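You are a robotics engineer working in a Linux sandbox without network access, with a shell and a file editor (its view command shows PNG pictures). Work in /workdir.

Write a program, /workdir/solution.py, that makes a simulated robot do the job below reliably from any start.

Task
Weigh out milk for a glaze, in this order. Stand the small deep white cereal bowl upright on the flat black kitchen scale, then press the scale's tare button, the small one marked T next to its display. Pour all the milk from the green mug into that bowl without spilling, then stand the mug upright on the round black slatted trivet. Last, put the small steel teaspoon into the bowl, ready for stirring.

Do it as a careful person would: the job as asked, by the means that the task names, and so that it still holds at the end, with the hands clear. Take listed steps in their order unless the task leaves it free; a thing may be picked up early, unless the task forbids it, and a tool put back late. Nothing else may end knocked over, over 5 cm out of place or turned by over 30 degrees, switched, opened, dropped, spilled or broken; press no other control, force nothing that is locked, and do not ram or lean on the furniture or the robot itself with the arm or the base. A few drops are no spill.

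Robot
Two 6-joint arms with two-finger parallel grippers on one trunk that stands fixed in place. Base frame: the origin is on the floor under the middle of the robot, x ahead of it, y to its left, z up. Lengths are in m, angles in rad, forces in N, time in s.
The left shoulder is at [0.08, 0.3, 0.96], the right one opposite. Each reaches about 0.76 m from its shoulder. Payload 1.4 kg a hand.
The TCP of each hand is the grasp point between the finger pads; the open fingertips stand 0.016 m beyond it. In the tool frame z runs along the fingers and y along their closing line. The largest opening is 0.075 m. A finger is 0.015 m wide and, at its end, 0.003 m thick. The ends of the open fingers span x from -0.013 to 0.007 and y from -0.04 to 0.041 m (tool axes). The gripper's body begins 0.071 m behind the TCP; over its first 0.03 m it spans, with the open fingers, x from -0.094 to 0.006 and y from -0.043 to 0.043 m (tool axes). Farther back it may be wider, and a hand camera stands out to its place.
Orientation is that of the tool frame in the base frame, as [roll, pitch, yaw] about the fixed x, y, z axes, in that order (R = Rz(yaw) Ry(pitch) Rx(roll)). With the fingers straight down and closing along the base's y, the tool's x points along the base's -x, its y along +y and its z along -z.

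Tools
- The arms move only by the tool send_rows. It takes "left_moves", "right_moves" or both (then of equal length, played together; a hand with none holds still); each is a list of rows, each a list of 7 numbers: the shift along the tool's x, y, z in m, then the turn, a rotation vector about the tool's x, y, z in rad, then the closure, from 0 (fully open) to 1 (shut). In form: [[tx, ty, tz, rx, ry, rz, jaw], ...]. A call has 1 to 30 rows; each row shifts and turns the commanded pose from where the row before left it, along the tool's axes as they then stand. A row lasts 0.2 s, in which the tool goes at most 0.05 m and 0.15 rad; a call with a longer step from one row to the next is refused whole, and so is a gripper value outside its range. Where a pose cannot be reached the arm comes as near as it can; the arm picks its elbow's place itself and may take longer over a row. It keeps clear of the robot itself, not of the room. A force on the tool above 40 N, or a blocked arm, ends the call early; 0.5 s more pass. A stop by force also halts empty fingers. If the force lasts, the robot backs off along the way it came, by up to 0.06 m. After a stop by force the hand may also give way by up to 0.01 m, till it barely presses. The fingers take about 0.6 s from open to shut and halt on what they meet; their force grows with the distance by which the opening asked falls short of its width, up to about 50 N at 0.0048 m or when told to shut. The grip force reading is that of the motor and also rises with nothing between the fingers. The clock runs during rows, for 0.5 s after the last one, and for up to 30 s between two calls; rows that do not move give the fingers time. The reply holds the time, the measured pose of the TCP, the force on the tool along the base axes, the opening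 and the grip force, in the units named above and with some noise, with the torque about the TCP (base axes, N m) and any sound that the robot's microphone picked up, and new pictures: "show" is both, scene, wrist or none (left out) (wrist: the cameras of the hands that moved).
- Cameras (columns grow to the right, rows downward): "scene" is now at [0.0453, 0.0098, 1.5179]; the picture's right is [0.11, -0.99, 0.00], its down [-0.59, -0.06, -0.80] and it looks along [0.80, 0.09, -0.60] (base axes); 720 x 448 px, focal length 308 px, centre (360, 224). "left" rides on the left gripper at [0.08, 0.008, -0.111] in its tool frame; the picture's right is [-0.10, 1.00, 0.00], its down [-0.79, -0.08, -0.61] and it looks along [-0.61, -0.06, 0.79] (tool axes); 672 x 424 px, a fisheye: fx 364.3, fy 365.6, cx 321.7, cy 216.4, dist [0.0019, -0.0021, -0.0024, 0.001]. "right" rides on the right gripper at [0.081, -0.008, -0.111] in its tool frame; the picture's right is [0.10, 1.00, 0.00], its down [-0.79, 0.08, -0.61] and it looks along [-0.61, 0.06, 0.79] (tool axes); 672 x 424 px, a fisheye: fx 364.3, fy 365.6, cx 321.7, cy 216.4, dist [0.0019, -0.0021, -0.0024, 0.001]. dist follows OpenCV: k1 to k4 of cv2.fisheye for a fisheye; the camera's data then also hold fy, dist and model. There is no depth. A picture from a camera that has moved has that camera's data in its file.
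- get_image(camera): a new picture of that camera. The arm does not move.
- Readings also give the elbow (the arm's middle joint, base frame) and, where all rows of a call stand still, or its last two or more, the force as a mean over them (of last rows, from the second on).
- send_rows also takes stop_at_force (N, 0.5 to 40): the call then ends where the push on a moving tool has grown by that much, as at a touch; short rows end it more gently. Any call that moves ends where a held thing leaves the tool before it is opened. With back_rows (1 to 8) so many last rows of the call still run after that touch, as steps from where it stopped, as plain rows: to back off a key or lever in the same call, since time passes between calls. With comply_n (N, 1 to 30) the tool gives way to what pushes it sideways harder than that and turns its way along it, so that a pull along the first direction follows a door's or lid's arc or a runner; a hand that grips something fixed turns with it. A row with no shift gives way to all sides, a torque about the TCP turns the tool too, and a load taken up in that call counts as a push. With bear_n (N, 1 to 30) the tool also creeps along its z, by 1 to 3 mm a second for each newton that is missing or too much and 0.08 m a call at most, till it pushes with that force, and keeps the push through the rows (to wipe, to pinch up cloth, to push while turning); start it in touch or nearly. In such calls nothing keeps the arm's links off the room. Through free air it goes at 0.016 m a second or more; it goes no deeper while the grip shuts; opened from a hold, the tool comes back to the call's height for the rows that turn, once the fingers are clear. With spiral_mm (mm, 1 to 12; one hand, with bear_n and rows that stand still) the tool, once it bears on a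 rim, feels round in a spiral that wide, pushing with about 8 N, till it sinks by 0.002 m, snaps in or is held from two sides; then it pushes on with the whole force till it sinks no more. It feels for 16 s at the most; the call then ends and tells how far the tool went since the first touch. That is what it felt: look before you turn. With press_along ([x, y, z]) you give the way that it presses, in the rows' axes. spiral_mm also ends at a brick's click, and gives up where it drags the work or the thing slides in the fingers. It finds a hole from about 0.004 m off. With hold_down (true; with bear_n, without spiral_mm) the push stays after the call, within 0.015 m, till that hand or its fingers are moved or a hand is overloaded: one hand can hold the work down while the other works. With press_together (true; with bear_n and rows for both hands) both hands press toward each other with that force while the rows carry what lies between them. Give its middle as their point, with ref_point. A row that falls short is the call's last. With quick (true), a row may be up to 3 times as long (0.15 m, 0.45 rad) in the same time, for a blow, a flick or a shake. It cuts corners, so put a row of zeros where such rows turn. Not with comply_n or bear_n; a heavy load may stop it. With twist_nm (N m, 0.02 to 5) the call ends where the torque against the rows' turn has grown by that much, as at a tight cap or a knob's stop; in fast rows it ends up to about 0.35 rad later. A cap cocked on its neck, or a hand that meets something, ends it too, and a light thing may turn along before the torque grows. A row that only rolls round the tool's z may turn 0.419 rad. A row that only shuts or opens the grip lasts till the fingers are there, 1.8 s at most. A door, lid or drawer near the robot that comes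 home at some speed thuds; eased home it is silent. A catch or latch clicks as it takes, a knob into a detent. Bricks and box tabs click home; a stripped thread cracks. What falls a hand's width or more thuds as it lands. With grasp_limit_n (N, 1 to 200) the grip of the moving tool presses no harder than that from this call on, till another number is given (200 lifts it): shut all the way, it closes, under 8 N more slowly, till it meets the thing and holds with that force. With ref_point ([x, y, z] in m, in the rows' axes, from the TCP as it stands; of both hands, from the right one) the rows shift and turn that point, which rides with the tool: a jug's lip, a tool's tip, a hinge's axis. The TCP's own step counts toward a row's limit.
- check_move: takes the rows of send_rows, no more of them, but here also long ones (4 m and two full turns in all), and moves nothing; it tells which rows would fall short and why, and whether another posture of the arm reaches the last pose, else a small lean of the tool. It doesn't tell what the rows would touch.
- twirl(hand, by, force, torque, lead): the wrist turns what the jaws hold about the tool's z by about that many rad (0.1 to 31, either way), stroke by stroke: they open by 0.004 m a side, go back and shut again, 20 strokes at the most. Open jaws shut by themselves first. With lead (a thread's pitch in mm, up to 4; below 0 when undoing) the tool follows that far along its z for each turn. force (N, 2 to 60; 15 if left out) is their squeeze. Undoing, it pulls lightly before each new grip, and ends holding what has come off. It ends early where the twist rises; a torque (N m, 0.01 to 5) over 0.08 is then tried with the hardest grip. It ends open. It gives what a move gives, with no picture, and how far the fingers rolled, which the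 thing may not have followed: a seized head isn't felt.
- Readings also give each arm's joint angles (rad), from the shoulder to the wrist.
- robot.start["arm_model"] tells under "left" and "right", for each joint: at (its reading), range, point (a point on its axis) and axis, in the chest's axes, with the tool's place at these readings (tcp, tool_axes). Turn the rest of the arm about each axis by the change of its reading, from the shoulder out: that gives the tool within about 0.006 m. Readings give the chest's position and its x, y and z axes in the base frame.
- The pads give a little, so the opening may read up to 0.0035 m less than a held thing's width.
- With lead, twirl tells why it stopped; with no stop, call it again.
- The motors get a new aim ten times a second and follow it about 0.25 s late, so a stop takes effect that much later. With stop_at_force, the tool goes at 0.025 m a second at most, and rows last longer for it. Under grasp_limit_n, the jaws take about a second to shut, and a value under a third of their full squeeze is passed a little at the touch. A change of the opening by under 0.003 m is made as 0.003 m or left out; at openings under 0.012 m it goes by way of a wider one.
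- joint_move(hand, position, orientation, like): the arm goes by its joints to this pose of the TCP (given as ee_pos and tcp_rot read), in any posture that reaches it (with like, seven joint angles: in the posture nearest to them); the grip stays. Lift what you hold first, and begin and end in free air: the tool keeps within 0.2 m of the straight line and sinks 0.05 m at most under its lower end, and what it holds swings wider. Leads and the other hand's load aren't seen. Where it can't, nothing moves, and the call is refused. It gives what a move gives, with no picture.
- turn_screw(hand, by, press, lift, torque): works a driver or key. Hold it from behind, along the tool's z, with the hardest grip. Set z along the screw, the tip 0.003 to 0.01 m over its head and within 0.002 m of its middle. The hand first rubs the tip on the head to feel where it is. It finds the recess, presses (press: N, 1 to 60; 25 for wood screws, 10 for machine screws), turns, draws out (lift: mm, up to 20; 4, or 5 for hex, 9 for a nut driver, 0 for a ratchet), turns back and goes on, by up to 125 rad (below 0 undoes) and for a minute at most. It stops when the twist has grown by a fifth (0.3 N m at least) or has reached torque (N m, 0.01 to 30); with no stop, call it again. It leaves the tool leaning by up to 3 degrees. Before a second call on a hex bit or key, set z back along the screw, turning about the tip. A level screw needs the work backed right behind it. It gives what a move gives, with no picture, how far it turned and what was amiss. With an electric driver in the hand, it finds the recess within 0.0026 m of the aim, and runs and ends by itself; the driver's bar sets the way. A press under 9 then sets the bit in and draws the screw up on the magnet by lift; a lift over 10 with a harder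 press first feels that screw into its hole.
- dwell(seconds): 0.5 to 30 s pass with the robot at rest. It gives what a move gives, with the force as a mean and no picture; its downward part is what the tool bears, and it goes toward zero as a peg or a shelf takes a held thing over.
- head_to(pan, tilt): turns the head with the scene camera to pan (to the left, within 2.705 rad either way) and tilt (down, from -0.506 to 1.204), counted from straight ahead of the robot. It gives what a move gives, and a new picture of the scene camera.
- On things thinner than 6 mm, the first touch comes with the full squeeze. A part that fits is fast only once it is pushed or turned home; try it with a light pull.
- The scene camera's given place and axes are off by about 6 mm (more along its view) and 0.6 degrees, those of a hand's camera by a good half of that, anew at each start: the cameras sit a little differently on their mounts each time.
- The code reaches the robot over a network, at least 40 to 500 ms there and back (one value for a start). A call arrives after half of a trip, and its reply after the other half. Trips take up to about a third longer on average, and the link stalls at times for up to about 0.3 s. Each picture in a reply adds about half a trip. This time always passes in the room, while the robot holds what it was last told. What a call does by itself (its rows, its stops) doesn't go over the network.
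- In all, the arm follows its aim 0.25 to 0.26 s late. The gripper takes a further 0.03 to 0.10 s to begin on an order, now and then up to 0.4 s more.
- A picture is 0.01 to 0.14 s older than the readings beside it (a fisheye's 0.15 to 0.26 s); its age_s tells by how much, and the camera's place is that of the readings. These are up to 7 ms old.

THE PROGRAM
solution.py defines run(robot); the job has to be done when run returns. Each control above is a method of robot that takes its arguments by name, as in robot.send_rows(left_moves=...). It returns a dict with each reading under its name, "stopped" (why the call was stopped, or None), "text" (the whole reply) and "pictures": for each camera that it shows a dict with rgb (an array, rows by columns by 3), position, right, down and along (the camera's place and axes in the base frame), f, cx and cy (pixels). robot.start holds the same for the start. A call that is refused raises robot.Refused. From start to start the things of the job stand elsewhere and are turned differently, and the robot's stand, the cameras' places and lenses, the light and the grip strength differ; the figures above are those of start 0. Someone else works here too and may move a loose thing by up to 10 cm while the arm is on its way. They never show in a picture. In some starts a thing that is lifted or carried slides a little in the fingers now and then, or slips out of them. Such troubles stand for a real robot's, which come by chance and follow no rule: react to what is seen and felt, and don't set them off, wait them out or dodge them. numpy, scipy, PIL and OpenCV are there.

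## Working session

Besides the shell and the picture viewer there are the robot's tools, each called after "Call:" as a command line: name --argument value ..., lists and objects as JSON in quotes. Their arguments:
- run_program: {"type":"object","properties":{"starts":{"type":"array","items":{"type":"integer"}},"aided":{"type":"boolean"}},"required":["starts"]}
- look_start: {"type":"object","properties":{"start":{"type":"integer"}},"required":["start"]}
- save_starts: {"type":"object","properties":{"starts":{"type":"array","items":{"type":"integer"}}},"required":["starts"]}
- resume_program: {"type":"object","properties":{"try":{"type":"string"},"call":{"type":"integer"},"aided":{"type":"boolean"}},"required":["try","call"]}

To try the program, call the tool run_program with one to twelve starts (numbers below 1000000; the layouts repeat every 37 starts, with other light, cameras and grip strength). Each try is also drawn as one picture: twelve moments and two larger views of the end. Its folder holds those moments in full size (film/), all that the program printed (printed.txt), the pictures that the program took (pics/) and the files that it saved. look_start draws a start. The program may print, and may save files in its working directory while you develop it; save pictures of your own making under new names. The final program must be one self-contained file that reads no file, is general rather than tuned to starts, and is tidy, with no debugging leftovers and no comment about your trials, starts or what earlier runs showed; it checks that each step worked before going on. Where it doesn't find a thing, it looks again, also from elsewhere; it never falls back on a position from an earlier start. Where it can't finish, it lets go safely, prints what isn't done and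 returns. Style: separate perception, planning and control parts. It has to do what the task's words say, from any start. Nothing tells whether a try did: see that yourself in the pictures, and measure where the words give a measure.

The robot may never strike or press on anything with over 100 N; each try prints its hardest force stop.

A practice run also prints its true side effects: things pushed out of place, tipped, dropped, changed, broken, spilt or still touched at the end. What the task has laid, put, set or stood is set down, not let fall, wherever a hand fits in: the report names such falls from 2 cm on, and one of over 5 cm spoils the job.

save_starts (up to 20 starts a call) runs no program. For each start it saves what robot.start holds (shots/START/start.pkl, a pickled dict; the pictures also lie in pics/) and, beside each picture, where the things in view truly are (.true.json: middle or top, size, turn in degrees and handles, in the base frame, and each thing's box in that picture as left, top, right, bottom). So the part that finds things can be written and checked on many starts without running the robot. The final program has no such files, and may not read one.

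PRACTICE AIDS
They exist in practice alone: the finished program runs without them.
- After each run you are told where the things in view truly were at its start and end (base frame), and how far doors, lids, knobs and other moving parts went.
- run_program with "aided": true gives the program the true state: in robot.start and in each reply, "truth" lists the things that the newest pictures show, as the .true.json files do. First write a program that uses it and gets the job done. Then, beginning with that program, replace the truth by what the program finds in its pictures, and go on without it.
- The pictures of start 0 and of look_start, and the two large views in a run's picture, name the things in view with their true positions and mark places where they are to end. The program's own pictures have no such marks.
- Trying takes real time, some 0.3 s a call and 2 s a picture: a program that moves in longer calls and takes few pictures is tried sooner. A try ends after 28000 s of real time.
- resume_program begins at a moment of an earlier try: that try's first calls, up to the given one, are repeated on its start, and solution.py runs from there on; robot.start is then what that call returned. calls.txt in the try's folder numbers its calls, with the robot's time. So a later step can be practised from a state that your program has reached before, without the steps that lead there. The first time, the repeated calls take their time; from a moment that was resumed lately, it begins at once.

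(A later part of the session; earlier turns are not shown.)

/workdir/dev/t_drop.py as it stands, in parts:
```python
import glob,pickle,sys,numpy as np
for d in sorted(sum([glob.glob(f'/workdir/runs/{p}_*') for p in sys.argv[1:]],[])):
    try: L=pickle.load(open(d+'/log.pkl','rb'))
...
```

Call:
run_program --starts '[200,201,202,203,204,205,206,207,208,209]'

```text
start 200: the program ran to its end; ended at 369 s after 198 calls; force stops 0; side effects: none; picture: runs/052_start200/film.png
truly, at the start (base frame, m): cereal bowl middle [0.589, 0.373, 0.914], turned -85.0 degrees; kitchen scale middle [0.673, 0.108, 0.889], turned -111.0 degrees; kitchen scale tare button middle [0.573, 0.087, 0.899], slid to -0.0 (shut 0.0, open 0.002); mug middle [0.712, -0.076, 0.927], turned 4.0 degrees; trivet middle [0.598, -0.255, 0.889], turned 30.0 degrees; teaspoon middle [0.49, 0.18, 0.887], turned 90.0 degrees
truly, at the end (base frame, m): cereal bowl middle [0.68, 0.1, 0.932], turned -114.0 degrees; kitchen scale middle [0.673, 0.108, 0.889], turned -111.0 degrees; kitchen scale tare button middle [0.573, 0.087, 0.899], slid to -0.0 (shut 0.0, open 0.002); mug middle [0.58, -0.261, 0.945], turned -164.0 degrees; trivet middle [0.598, -0.255, 0.889], turned 30.0 degrees; teaspoon middle [0.681, 0.066, 0.946], turned 84.0 degrees
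truly, parts that move: kitchen scale tare button slides from 0 (shut) to 2 (open) mm: -0 at the start, -0 to 1.7 on the way, -0 at the end; cutlery drawer slides from 0 (shut) to 400 (open) mm: 0 at the start, 0 to 0 on the way, 0 at the end

start 201: the program ran to its end; ended at 538 s after 277 calls; force stops 0; side effects: none; picture: runs/052_start201/film.png
truly, at the start (base frame, m): cereal bowl middle [0.653, 0.349, 0.914], turned -8.0 degrees; kitchen scale middle [0.704, 0.098, 0.889], turned -103.0 degrees; kitchen scale tare button middle [0.608, 0.064, 0.899], slid to -0.0 (shut 0.0, open 0.002); mug middle [0.74, -0.091, 0.927], turned 2.0 degrees; trivet middle [0.557, -0.266, 0.889], turned 171.0 degrees; teaspoon middle [0.511, 0.245, 0.887], turned -72.0 degrees
truly, at the end (base frame, m): cereal bowl middle [0.698, 0.089, 0.932], turned -30.0 degrees; kitchen scale middle [0.704, 0.098, 0.889], turned -103.0 degrees; kitchen scale tare button middle [0.608, 0.064, 0.899], slid to -0.0 (shut 0.0, open 0.002); mug middle [0.541, -0.266, 0.945], turned -173.0 degrees; trivet middle [0.557, -0.266, 0.889], turned 171.0 degrees; teaspoon middle [0.709, 0.056, 0.947], turned 103.0 degrees
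truly, parts that move: kitchen scale tare button slides from 0 (shut) to 2 (open) mm: -0 at the start, -0 to 1.3 on the way, -0 at the end; cutlery drawer slides from 0 (shut) to 400 (open) mm: 0 at the start, 0 to 0 on the way, 0 at the end
Setback: the bowl is not where it was.
Setback: the mug has slid too far in the fingers.
Setback: send_rows was stopped: stopped in row 13 (right hand): the arm was blocked; the commanded pose is now the measured one.

start 202: the program ran to its end; ended at 370 s after 208 calls; force stops 0; side effects: none; picture: runs/052_start202/film.png
truly, at the start (base frame, m): cereal bowl middle [0.68, 0.401, 0.914], turned -21.0 degrees; kitchen scale middle [0.68, 0.194, 0.889], turned -90.0 degrees; kitchen scale tare button middle [0.594, 0.139, 0.899], slid to -0.0 (shut 0.0, open 0.002); mug middle [0.62, 0.032, 0.927], turned 1.0 degrees; trivet middle [0.745, -0.147, 0.889], turned -131.0 degrees; teaspoon middle [0.554, 0.403, 0.887], turned -92.0 degrees
truly, at the end (base frame, m): cereal bowl middle [0.674, 0.172, 0.932], turned -63.0 degrees; kitchen scale middle [0.68, 0.194, 0.889], turned -90.0 degrees; kitchen scale tare button middle [0.594, 0.139, 0.899], slid to -0.0 (shut 0.0, open 0.002); mug middle [0.727, -0.155, 0.945], turned -156.0 degrees; trivet middle [0.745, -0.147, 0.889], turned -131.0 degrees; teaspoon middle [0.7, 0.194, 0.946], turned -130.0 degrees
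truly, parts that move: kitchen scale tare button slides from 0 (shut) to 2 (open) mm: -0 at the start, -0 to 2 on the way, -0 at the end; cutlery drawer slides from 0 (shut) to 400 (open) mm: 0 at the start, 0 to 0 on the way, 0 at the end
Setback: the bowl is not where it was.

start 203: the program ran to its end; ended at 440 s after 228 calls; force stops 0; side effects: none; picture: runs/052_start203/film.png
truly, at the start (base frame, m): cereal bowl middle [0.679, 0.306, 0.914], turned 83.0 degrees; kitchen scale middle [0.713, 0.105, 0.889], turned -84.0 degrees; kitchen scale tare button middle [0.633, 0.042, 0.899], slid to -0.0 (shut 0.0, open 0.002); mug middle [0.751, -0.079, 0.927], turned 29.0 degrees; trivet middle [0.622, -0.285, 0.889], turned 161.0 degrees; teaspoon middle [0.551, 0.124, 0.887], turned 76.0 degrees; cutlery drawer middle [0.731, 0.049, 0.725], slid to 0.0 (shut 0.0, open 0.4)
truly, at the end (base frame, m): cereal bowl middle [0.704, 0.085, 0.932], turned 57.0 degrees; kitchen scale middle [0.713, 0.105, 0.889], turned -84.0 degrees; kitchen scale tare button middle [0.633, 0.042, 0.899], slid to -0.0 (shut 0.0, open 0.002); mug middle [0.602, -0.287, 0.945], turned -163.0 degrees; trivet middle [0.622, -0.285, 0.889], turned 161.0 degrees; teaspoon middle [0.703, 0.049, 0.947], turned 83.0 degrees
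truly, parts that move: kitchen scale tare button slides from 0 (shut) to 2 (open) mm: -0 at the start, -0 to 0.2 on the way, -0 at the end; cutlery drawer slides from 0 (shut) to 400 (open) mm: 0 at the start, 0 to 0 on the way, 0 at the end

start 204: the program ran to its end; ended at 380 s after 192 calls; force stops 0; side effects: none; picture: runs/052_start204/film.png
truly, at the start (base frame, m): cereal bowl middle [0.66, 0.358, 0.914], turned -77.0 degrees; kitchen scale middle [0.68, 0.126, 0.889], turned -90.0 degrees; kitchen scale tare button middle [0.594, 0.071, 0.899], slid to -0.0 (shut 0.0, open 0.002); mug middle [0.798, -0.072, 0.927], turned 92.0 degrees; trivet middle [0.662, -0.257, 0.889], turned 165.0 degrees; teaspoon middle [0.521, 0.236, 0.887], turned -97.0 degrees
truly, at the end (base frame, m): cereal bowl middle [0.678, 0.113, 0.932], turned -103.0 degrees; kitchen scale middle [0.68, 0.126, 0.889], turned -90.0 degrees; kitchen scale tare button middle [0.594, 0.071, 0.899], slid to -0.0 (shut 0.0, open 0.002); mug middle [0.643, -0.258, 0.945], turned -173.0 degrees; trivet middle [0.662, -0.257, 0.889], turned 165.0 degrees; teaspoon middle [0.708, 0.133, 0.947], turned -135.0 degrees
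truly, parts that move: kitchen scale tare button slides from 0 (shut) to 2 (open) mm: -0 at the start, -0 to 1.1 on the way, -0 at the end; cutlery drawer slides from 0 (shut) to 400 (open) mm: 0 at the start, 0 to 0 on the way, 0 at the end

start 205: the program ran to its end; ended at 270 s after 168 calls; force stops 0; side effects: none; picture: runs/052_start205/film.png
truly, at the start (base frame, m): cereal bowl middle [0.659, 0.408, 0.914], turned -117.0 degrees; kitchen scale middle [0.68, 0.153, 0.889], turned -90.0 degrees; kitchen scale tare button middle [0.594, 0.098, 0.899], slid to -0.0 (shut 0.0, open 0.002); mug middle [0.697, 0.014, 0.927], turned -178.0 degrees; trivet middle [0.571, -0.224, 0.889], turned 119.0 degrees; teaspoon middle [0.503, 0.239, 0.887], turned -98.0 degrees
truly, at the end (base frame, m): cereal bowl middle [0.663, 0.136, 0.932], turned -144.0 degrees; kitchen scale middle [0.68, 0.153, 0.889], turned -90.0 degrees; kitchen scale tare button middle [0.594, 0.098, 0.899], slid to -0.0 (shut 0.0, open 0.002); mug middle [0.548, -0.217, 0.945], turned 171.0 degrees; trivet middle [0.571, -0.224, 0.889], turned 119.0 degrees; teaspoon middle [0.669, 0.113, 0.946], turned -90.0 degrees
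truly, parts that move: kitchen scale tare button slides from 0 (shut) to 2 (open) mm: -0 at the start, -0 to 1.5 on the way, -0 at the end; cutlery drawer slides from 0 (shut) to 400 (open) mm: 0 at the start, 0 to 0 on the way, 0 at the end

start 206: the program ran to its end; ended at 373 s after 225 calls; force stops 0; side effects: none; picture: runs/052_start206/film.png
truly, at the start (base frame, m): cereal bowl middle [0.629, 0.447, 0.914], turned 102.0 degrees; kitchen scale middle [0.696, 0.147, 0.889], turned -98.0 degrees; kitchen scale tare button middle [0.603, 0.105, 0.899], slid to -0.0 (shut 0.0, open 0.002); mug middle [0.72, -0.014, 0.927], turned 5.0 degrees; trivet middle [0.69, -0.232, 0.889], turned 14.0 degrees; teaspoon middle [0.545, 0.207, 0.887], turned 89.0 degrees
truly, at the end (base frame, m): cereal bowl middle [0.683, 0.128, 0.932], turned 69.0 degrees; kitchen scale middle [0.696, 0.147, 0.889], turned -98.0 degrees; kitchen scale tare button middle [0.603, 0.105, 0.899], slid to -0.0 (shut 0.0, open 0.002); mug middle [0.67, -0.235, 0.945], turned -171.0 degrees; trivet middle [0.69, -0.232, 0.889], turned 13.0 degrees; teaspoon middle [0.697, 0.094, 0.948], turned 109.0 degrees
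truly, parts that move: kitchen scale tare button slides from 0 (shut) to 2 (open) mm: -0 at the start, -0 to 2 on the way, -0 at the end; cutlery drawer slides from 0 (shut) to 400 (open) mm: 0 at the start, 0 to 0 on the way, 0 at the end

start 207: the program ran to its end; ended at 741 s after 362 calls; force stops 0; side effects: teaspoon was dropped, not set down; teaspoon was let fall 11 cm into its place; picture: runs/052_start207/film.png
truly, at the start (base frame, m): cereal bowl middle [0.601, 0.35, 0.914], turned -114.0 degrees; kitchen scale middle [0.636, 0.05, 0.889], turned -90.0 degrees; kitchen scale tare button middle [0.55, -0.005, 0.899], slid to -0.0 (shut 0.0, open 0.002); mug middle [0.665, -0.116, 0.927], turned 11.0 degrees; trivet middle [0.63, -0.282, 0.889], turned -90.0 degrees; teaspoon middle [0.496, 0.13, 0.887], turned 90.0 degrees
truly, at the end (base frame, m): cereal bowl middle [0.649, 0.048, 0.932], turned -138.0 degrees; kitchen scale middle [0.636, 0.05, 0.889], turned -90.0 degrees; kitchen scale tare button middle [0.55, -0.005, 0.899], slid to -0.0 (shut 0.0, open 0.002); mug middle [0.613, -0.289, 0.945], turned -166.0 degrees; trivet middle [0.63, -0.282, 0.889], turned -90.0 degrees; teaspoon middle [0.567, 0.01, 0.906], turned 119.0 degrees
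truly, parts that move: kitchen scale tare button slides from 0 (shut) to 2 (open) mm: -0 at the start, -0 to 1.6 on the way, -0 at the end; cutlery drawer slides from 0 (shut) to 400 (open) mm: 0 at the start, 0 to 0 on the way, 0 at the end
Setback: send_rows was stopped: stopped in row 11 (left hand): the held thing left the tool; the commanded pose is now the measured one.
Setback: the spoon is not where it was.
Setback: the spoon is not where it was.
Setback: the spoon is not where it was.
Setback: the spoon is not where it was.
Setback: the spoon is not where it was.
Setback: the spoon is not where it was.
Setback: the spoon is not in the fingers.
Not done: put the teaspoon into the bowl.

start 208: the program ran to its end; ended at 387 s after 203 calls; force stops 0; side effects: none; picture: runs/052_start208/film.png
truly, at the start (base frame, m): cereal bowl middle [0.637, 0.356, 0.914], turned 138.0 degrees; kitchen scale middle [0.68, 0.12, 0.889], turned -90.0 degrees; kitchen scale tare button middle [0.594, 0.065, 0.899], slid to -0.0 (shut 0.0, open 0.002); mug middle [0.673, -0.03, 0.927], turned 14.0 degrees; trivet middle [0.6, -0.21, 0.889], turned 0.0 degrees; teaspoon middle [0.504, 0.108, 0.887], turned 94.0 degrees
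truly, at the end (base frame, m): cereal bowl middle [0.688, 0.109, 0.932], turned 109.0 degrees; kitchen scale middle [0.68, 0.12, 0.889], turned -90.0 degrees; kitchen scale tare button middle [0.594, 0.065, 0.899], slid to -0.0 (shut 0.0, open 0.002); mug middle [0.585, -0.216, 0.945], turned -157.0 degrees; trivet middle [0.6, -0.21, 0.889], turned 0.0 degrees; teaspoon middle [0.689, 0.075, 0.946], turned 102.0 degrees
truly, parts that move: kitchen scale tare button slides from 0 (shut) to 2 (open) mm: -0 at the start, -0 to 1.7 on the way, -0 at the end; cutlery drawer slides from 0 (shut) to 400 (open) mm: 0 at the start, 0 to 0 on the way, 0 at the end

start 209: the program ran to its end; ended at 298 s after 167 calls; force stops 0; side effects: none; picture: runs/052_start209/film.png
truly, at the start (base frame, m): cereal bowl middle [0.679, 0.285, 0.914], turned -95.0 degrees; kitchen scale middle [0.68, 0.027, 0.889], turned -90.0 degrees; kitchen scale tare button middle [0.594, -0.028, 0.899], slid to -0.0 (shut 0.0, open 0.002); mug middle [0.604, -0.142, 0.927], turned 174.0 degrees; trivet middle [0.679, -0.356, 0.889], turned 104.0 degrees; teaspoon middle [0.506, 0.116, 0.887], turned -75.0 degrees
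truly, at the end (base frame, m): cereal bowl middle [0.69, 0.025, 0.932], turned -126.0 degrees; kitchen scale middle [0.68, 0.027, 0.889], turned -90.0 degrees; kitchen scale tare button middle [0.594, -0.028, 0.899], slid to -0.0 (shut 0.0, open 0.002); mug middle [0.657, -0.359, 0.945], turned -171.0 degrees; trivet middle [0.679, -0.356, 0.889], turned 104.0 degrees; teaspoon middle [0.721, 0.035, 0.946], turned -146.0 degrees
truly, parts that move: kitchen scale tare button slides from 0 (shut) to 2 (open) mm: -0 at the start, -0 to 1.2 on the way, -0 at the end; cutlery drawer slides from 0 (shut) to 400 (open) mm: 0 at the start, 0 to 0 on the way, 0 at the end
```

View /workdir/runs/052_start207/film.png

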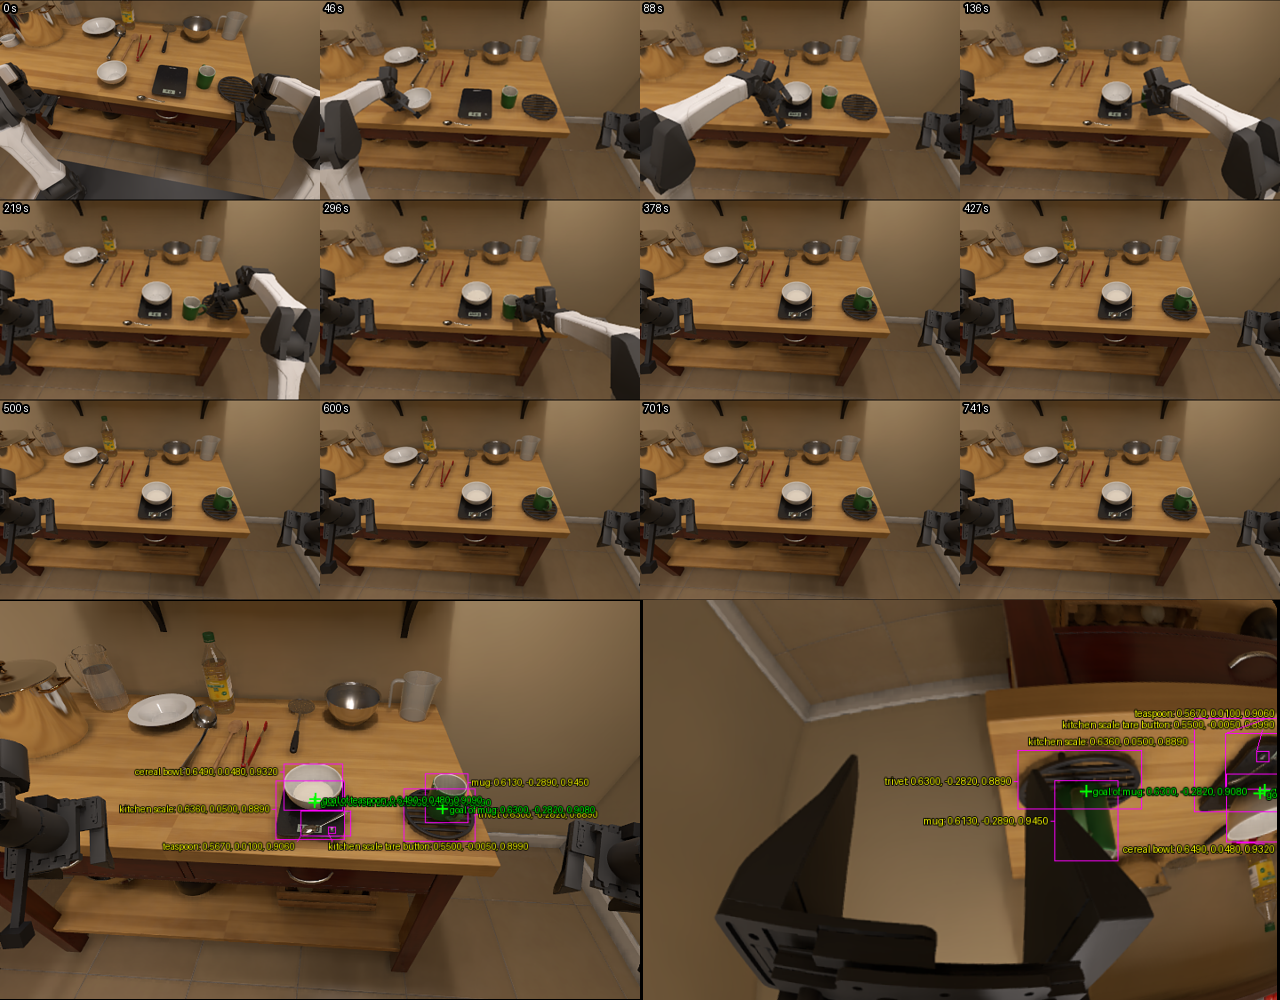

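```bash
cd /workdir; ls runs/052_start207 runs/052_start207/film; sed -n 195,250p runs/052_start207/calls.txt | cut -c1-200; ls runs/052_start207/pics | grep png | tail -70 | tr '\n' ' '
```

```text
runs/052_start207:
calls.txt
film
film.png
pics
printed.txt
solution.py

runs/052_start207/film:
00_0s.png
01_46s.png
02_88s.png
03_136s.png
04_219s.png
05_296s.png
06_378s.png
07_427s.png
08_500s.png
09_600s.png
10_701s.png
11_741s.png
195 393.8 s get_image
196 397.9 s send_rows
197 399.0 s joint_move
198 400.4 s head_to
199 404.8 s send_rows
200 406.3 s dwell
201 406.7 s get_image
202 408.7 s send_rows
203 410.1 s dwell
204 410.5 s get_image
205 412.8 s send_rows
206 414.3 s dwell
207 414.6 s get_image
208 416.8 s send_rows
209 419.7 s send_rows
210 423.6 s send_rows
211 424.8 s joint_move
212 426.1 s send_rows
213 427.5 s head_to
214 432.8 s send_rows
215 434.2 s dwell
216 434.6 s get_image
217 441.4 s send_rows
218 442.9 s dwell
219 443.3 s get_image
220 447.5 s send_rows
221 448.6 s joint_move
222 450.2 s head_to
223 455.2 s send_rows
224 456.7 s dwell
225 457.1 s get_image
226 459.1 s send_rows
227 460.6 s dwell
228 461.0 s get_image
229 463.1 s send_rows
230 464.6 s dwell
231 465.1 s get_image
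232 467.1 s send_rows
233 470.0 s send_rows
234 474.0 s send_rows
235 475.1 s joint_move
236 476.4 s send_rows
237 477.8 s head_to
238 483.2 s send_rows
239 484.6 s dwell
240 485.0 s get_image
241 491.7 s send_rows
242 493.2 s dwell
243 493.5 s get_image
244 497.7 s send_rows
245 498.8 s joint_move
246 500.2 s head_to
247 505.2 s send_rows
248 506.8 s dwell
249 507.2 s get_image
250 509.2 s send_rows
127_right.png 133_right.png 137_right.png 145_right.png 149_right.png 151_scene.png 154_right.png 155_scene.png 158_right.png 159_scene.png 162_right.png 163_scene.png 167_right.png 174_left.png 179_right.png 180_scene.png 185_right.png 186_scene.png 196_scene.png 197_scene.png 200_left.png 223_scene.png 226_left.png 229_left.png 233_scene.png 236_left.png 239_left.png 242_left.png 249_scene.png 252_left.png 255_left.png 258_scene.png 261_left.png 264_left.png 267_left.png 274_scene.png 277_left.png 280_left.png 283_scene.png 286_left.png 289_left.png 292_left.png 298_scene.png 301_left.png 304_left.png 307_scene.png 310_left.png 313_left.png 316_left.png 322_scene.png 325_left.png 328_left.png 331_scene.png 334_left.png 337_left.png 340_left.png 346_scene.png 349_left.png 352_left.png 355_scene.png 358_left.png 361_left.png 364_left.png 370_scene.png 373_left.png 376_left.png 379_scene.png 382_left.png 399_scene.png 400_scene.png 
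```

```bash
cd /workdir && sed -n 172,196p runs/052_start207/calls.txt | cut -c1-200; head -5 runs/052_start207/calls.txt; cat dev/mont.py; cd runs/052_start207/pics; python - <<'P'
import cv2,numpy as np
ims=[cv2.resize(cv2.imread(f),(672,424)) for f in ('200_left.png','223_scene.png','226_left.png','229_left.png','236_left.png','239_left.png')]
cv2.imwrite('/tmp/m.png',np.vstack([np.hstack(ims[:2]),np.hstack(ims[2:4]),np.hstack(ims[4:])]))
P
```

```text
172 343.7 s send_rows
173 345.2 s send_rows
174 346.9 s send_rows
175 348.4 s send_rows
176 349.9 s send_rows
177 352.6 s send_rows
178 356.7 s send_rows
179 358.2 s send_rows
180 361.2 s send_rows
181 365.4 s send_rows
182 366.5 s joint_move
183 368.1 s send_rows
184 369.4 s send_rows
185 372.4 s send_rows
186 374.0 s send_rows
187 375.1 s joint_move
188 376.4 s send_rows
189 377.7 s head_to
190 383.1 s send_rows
191 384.6 s dwell
192 385.1 s get_image
193 391.9 s send_rows
194 393.4 s dwell
195 393.8 s get_image
196 397.9 s send_rows
1 2.6 s send_rows
2 3.6 s joint_move
3 6.1 s send_rows
4 7.2 s joint_move
5 8.7 s head_to
import sys,cv2,numpy as np
def mont(files,out,cols=2,scale=1,crop=None):
    ims=[cv2.imread(f) for f in files]
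    if crop: ims=[i[crop[1]:crop[3],crop[0]:crop[2]] for i in ims]
    ims=[cv2.resize(i,None,fx=scale,fy=scale,interpolation=cv2.INTER_CUBIC if scale>1 else cv2.INTER_AREA) for i in ims]
    h=max(i.shape[0] for i in ims);w=max(i.shape[1] for i in ims)
    rows=(len(ims)+cols-1)//cols
    M=np.zeros((rows*h,cols*w,3),np.uint8)
    for k,i in enumerate(ims):
        i=i.copy(); cv2.putText(i,'/'.join(files[k].split('/')[-3:]).replace('pics/','').replace('.png',''),(3,12),0,0.45,(0,255,255),1)
        M[k//cols*h:k//cols*h+i.shape[0],k%cols*w:k%cols*w+i.shape[1]]=i
    cv2.imwrite(out,M)
if __name__=='__main__':
    mont(sys.argv[4:],sys.argv[1],int(sys.argv[2]),float(sys.argv[3]))
```

View /tmp/m.png

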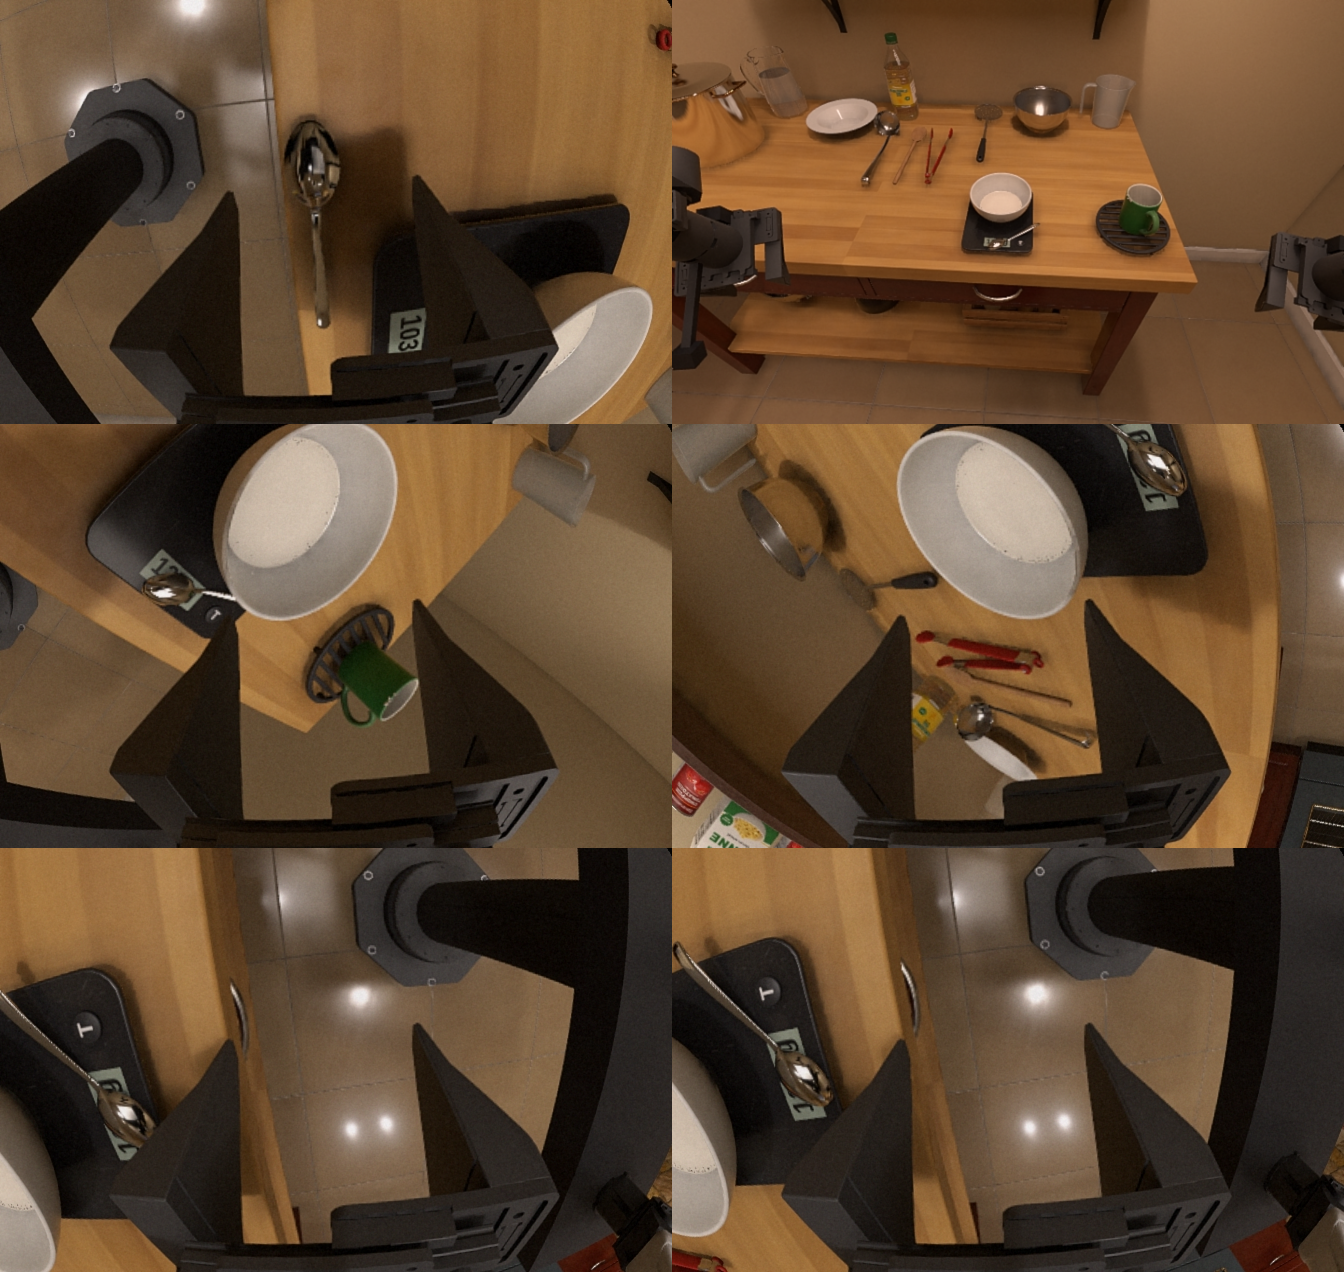

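```bash
cd /workdir && cat > dev/ends.py <<'P'
import sys,glob,cv2,numpy as np,json,os
# last left picture (spoon in bowl), the picture of the mug at full tilt, and the end scene
ds=sorted(sum([glob.glob(f'/workdir/runs/{p}') for p in sys.argv[2:]],[])); T=[]
for d in ds:
    L=sorted(glob.glob(d+'/pics/*_left.png')); R=sorted(glob.glob(d+'/pics/*_right.json'))
    f=sorted(glob.glob(d+'/film/*.png'))[-1]
    a=cv2.resize(cv2.imread(L[-1]),(400,252),interpolation=cv2.INTER_AREA); s=cv2.imread(f); h,w=s.shape[:2]
    s=cv2.resize(s[int(.22*h):int(.72*h),int(.3*w):int(.9*w)],(400,252),interpolation=cv2.INTER_AREA)
    cv2.putText(a,d.split('/')[-1],(4,16),0,.55,(0,255,255),2); T.append(np.hstack([a,s]))
if len(T)%2: T.append(T[0]*0)
cv2.imwrite(sys.argv[1],np.vstack([np.hstack(T[i:i+2]) for i in range(0,len(T),2)]))
P
python dev/ends.py /tmp/m.png '052_*'
```

```text
(no output)
```

View /tmp/m.png

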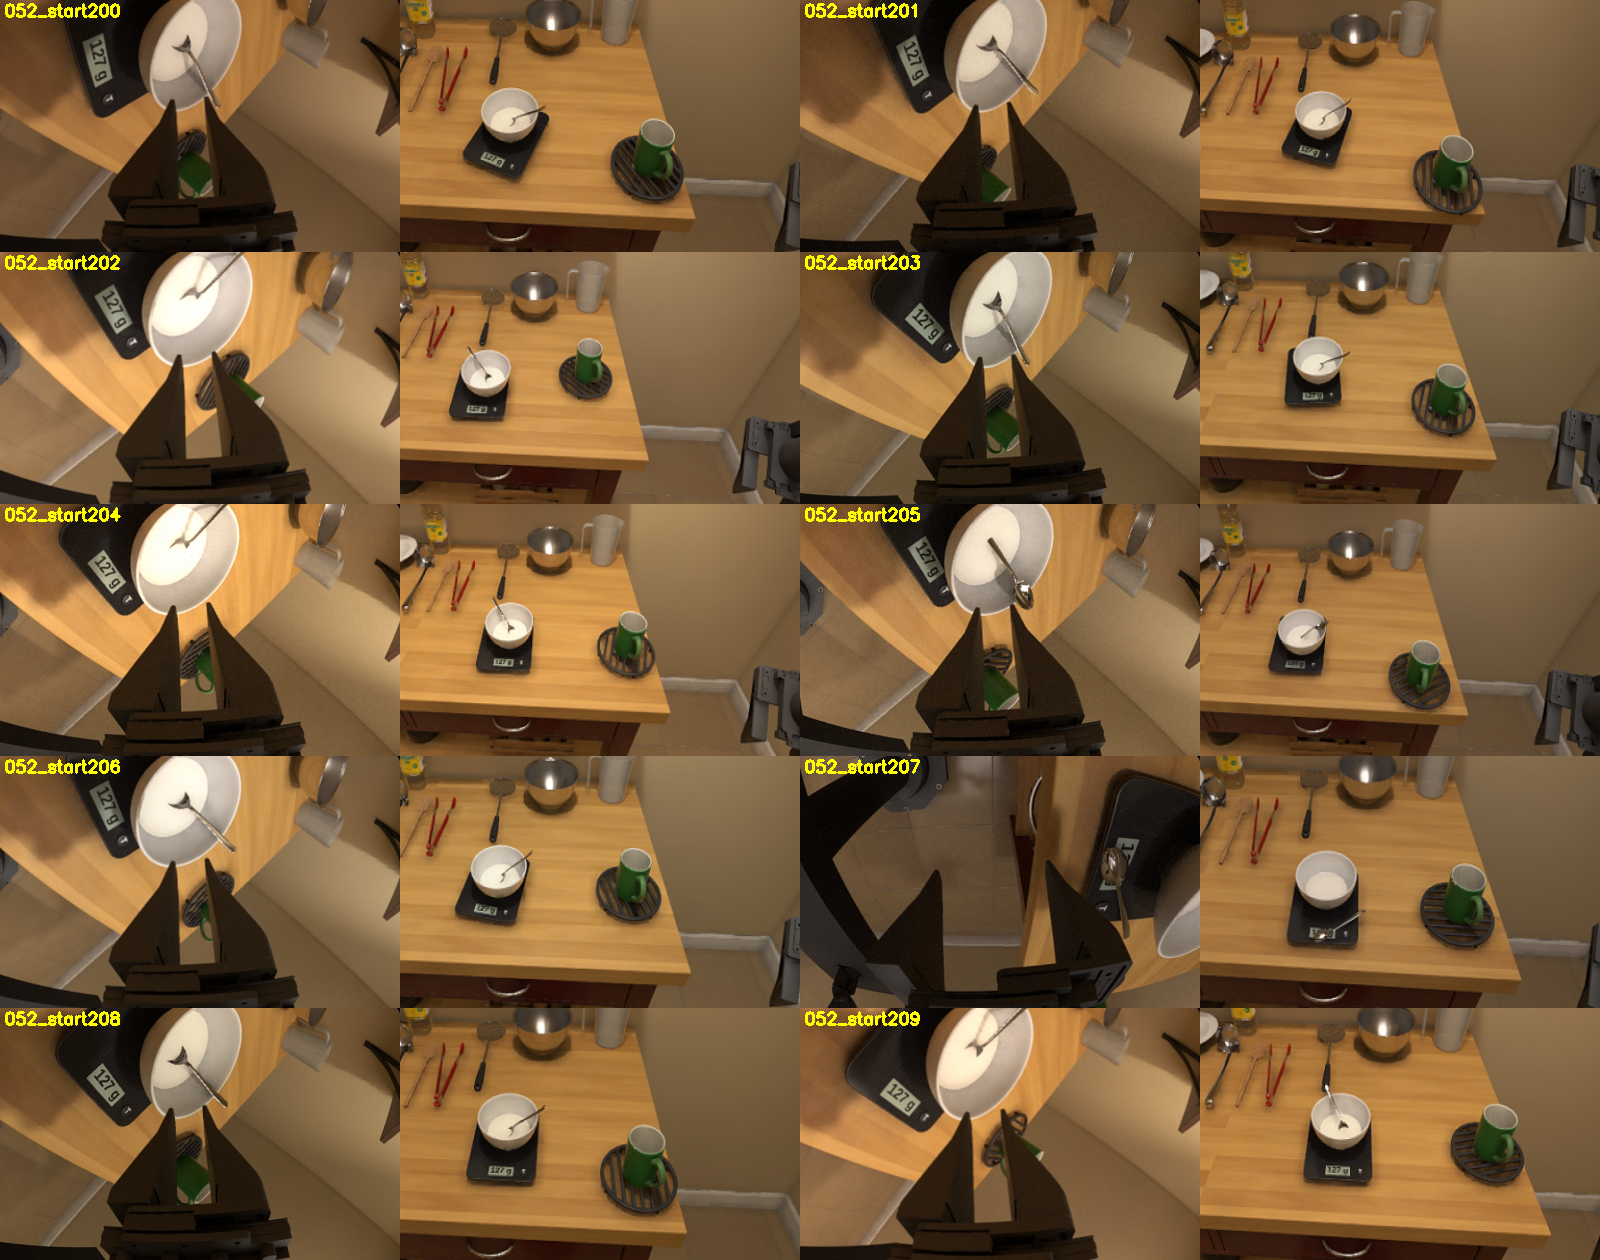

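```bash
cd /workdir/runs/052_start205/pics; ls *.png | tail -14 | tr '\n' ' '; python ../../../dev/mont.py /tmp/m.png 2 1 $(ls *.png | tail -8)
```

```text
132_right.png 138_left.png 143_right.png 144_scene.png 150_right.png 151_scene.png 162_scene.png 163_scene.png 166_left.png 182_left.png 183_scene.png 187_left.png 188_scene.png 194_left.png 
```

View /tmp/m.png

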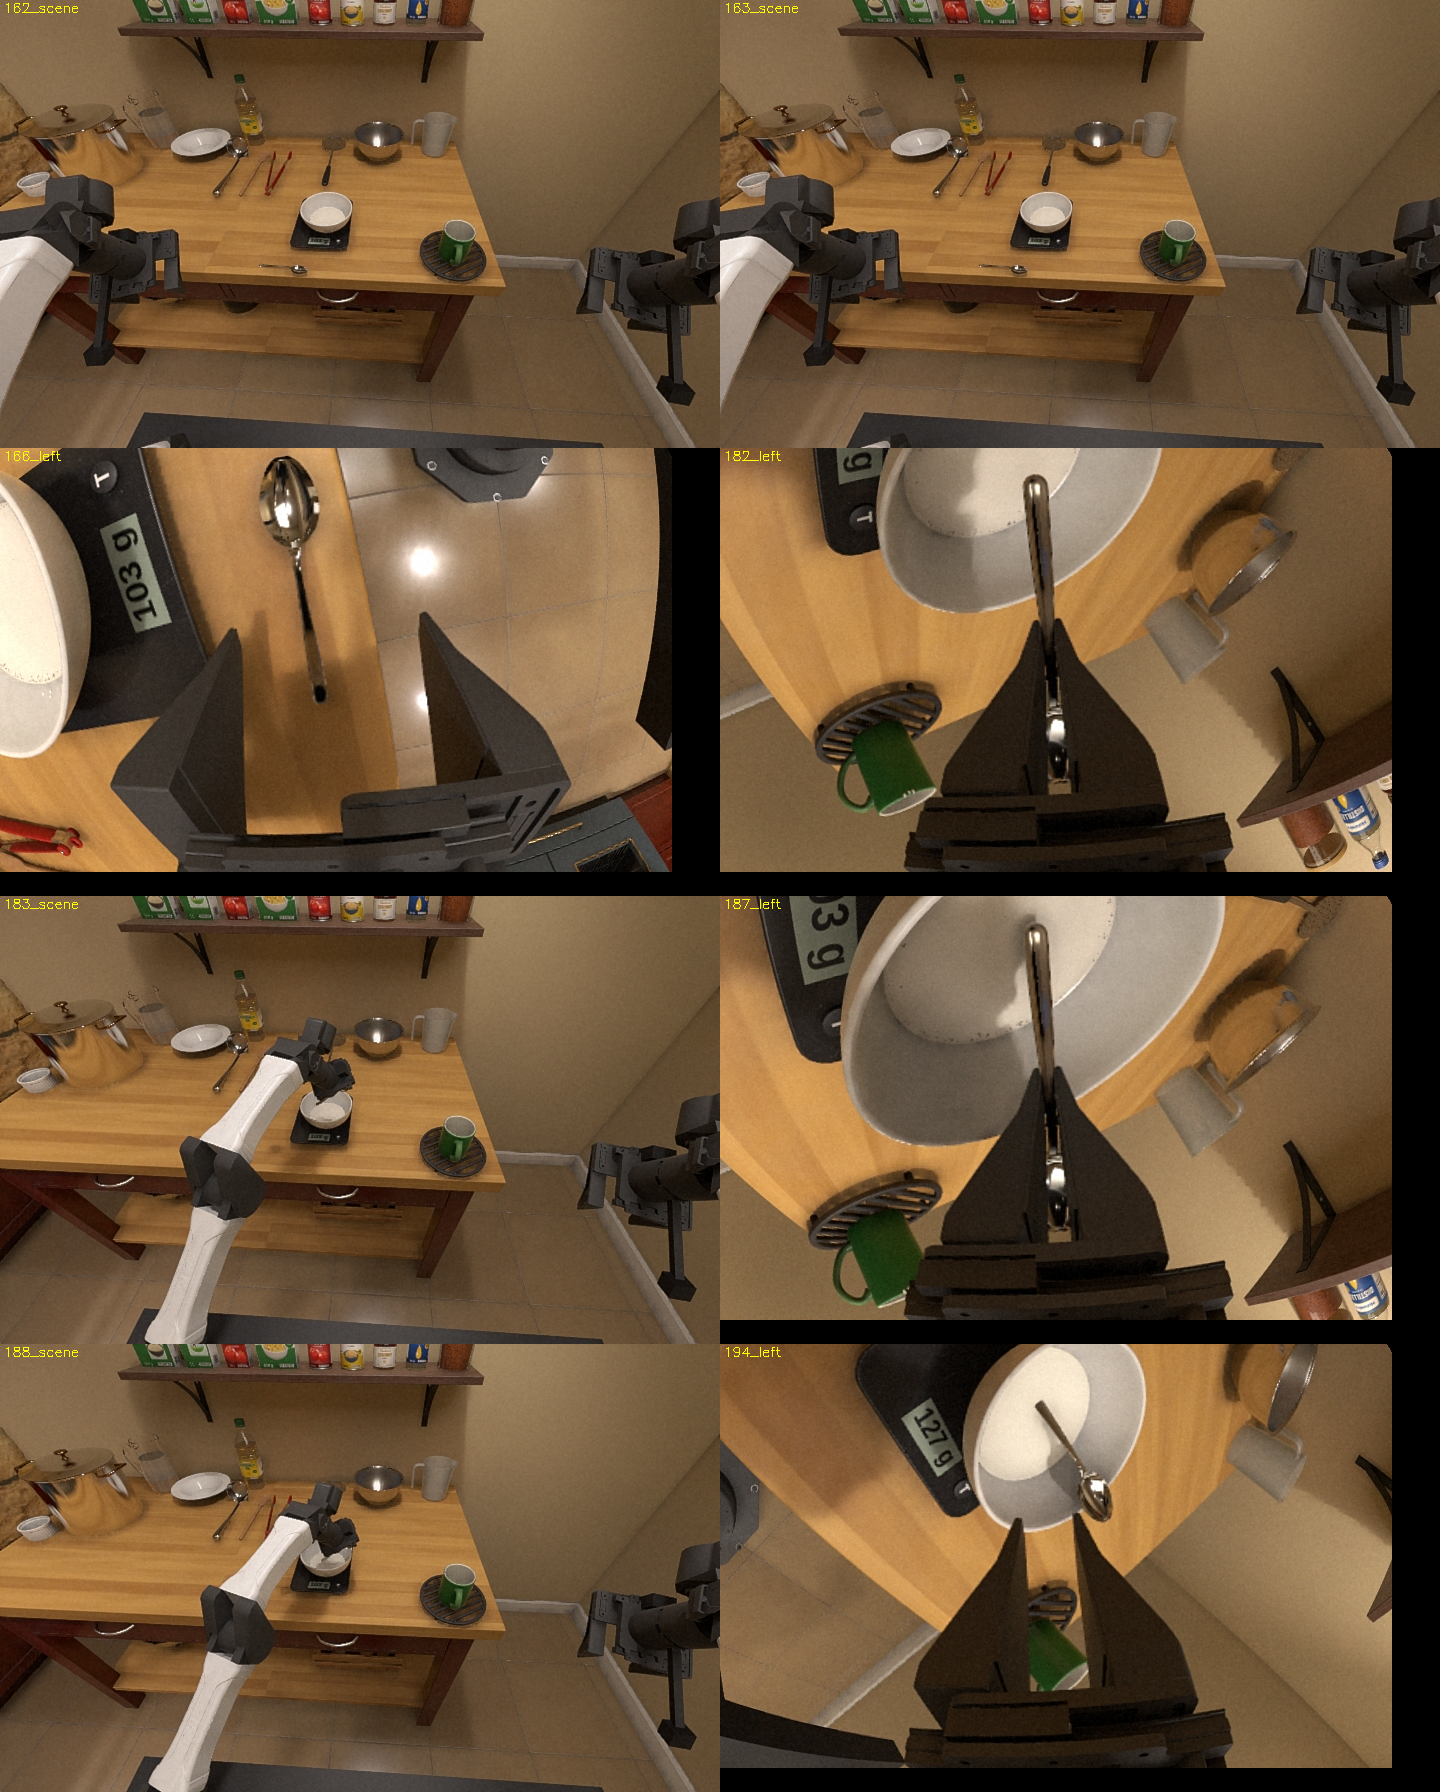

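```bash
cd /workdir; cat runs/052_start205/pics/166_left.json; echo; cat dev/lay.py; ls dev | tr '\n' ' '; sed -n 140,168p runs/052_start205/calls.txt | tr '\n' ';'
```

```text
{"position": [0.4777, 0.1442, 1.0725], "right": [-0.9716, 0.2187, -0.0901], "down": [0.1601, 0.8887, 0.4296], "along": [0.174, 0.403, -0.8985], "f": 364.3, "cx": 321.7, "cy": 216.4, "fy": 365.6, "dist": [0.0019, -0.0021, -0.0024, 0.001], "model": "fisheye", "age_s": 0.177}
from harn import *
import json
class Fake:
    Refused=ValueError
    def __init__(s,st): s.start=st
def truth(k):
    d=json.load(open(f'/workdir/shots/{k}/pics/000_scene.true.json'))['things']; return {t['name']:t for t in d}
def start(k): return pickle.load(open(f'/workdir/shots/{k}/start.pkl','rb'))
def world(k):
    T=truth(k); B=Belief(Link(Fake(start(k))))
    for n in NM:
        if NM[n] in T: B.put(n,tpose(T[NM[n]]))
    return B,T
__pycache__ ba.py build.sh calib.py calls.py ck.py ed.py ends.py errm.py exp.py fing.py h.py harn.py hold.py hooks.py kin.py lay.py mk.sh mont.py ortho.py p_block.py p_spoon.py p_strength.py p_touch.py p_turn.py p_wall.py pics.py pourtest.py pr.sh showcmd.py sol.py sol_old.py solution_018.py solution_028.py spoonshape.py src_018 src_028 src_036 src_041 src_046 src_048 src_051 src_old t_age.py t_bias.py t_block.py t_block2.py t_bowl.py t_cam.py t_disp.py t_drop.py t_fing.py t_first.py t_g.py t_gain.py t_gain2.py t_gain3.py t_gain4.py t_gain5.py t_gain6.py t_gain7.py t_hand.py t_in.py t_j.py t_j2.py t_lag.py t_lean.py t_moves.py t_mugs.py t_plan.py t_plan6.py t_pour.py t_q4.py t_q4b.py t_rest.py t_rest2.py t_rim.py t_scene.py t_slide.py t_sp0.py t_sp2.py t_sp3.py t_sp4.py t_spg.py t_spg2.py t_spg3.py t_spoon.py t_spv.py t_stops.py t_str.py t_view.py tab.py vis.py x.py 140 221.0 s get_image;141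 223.0 s send_rows;142 229.7 s send_rows;143 232.1 s send_rows;144 233.2 s send_rows;145 234.4 s send_rows;146 235.6 s send_rows;147 237.2 s send_rows;148 238.6 s send_rows;149 239.8 s send_rows;150 242.1 s send_rows;151 246.7 s send_rows;152 248.6 s send_rows;153 249.8 s dwell;154 249.9 s get_image;155 250.0 s get_image;156 252.3 s send_rows;157 253.5 s send_rows;158 254.7 s dwell;159 254.7 s get_image;160 254.9 s get_image;161 257.1 s send_rows;162 258.4 s send_rows;163 261.4 s send_rows;164 263.2 s send_rows;165 264.4 s dwell;166 264.4 s get_image;167 269.1 s send_rows;168 269.9 s joint_move;
```

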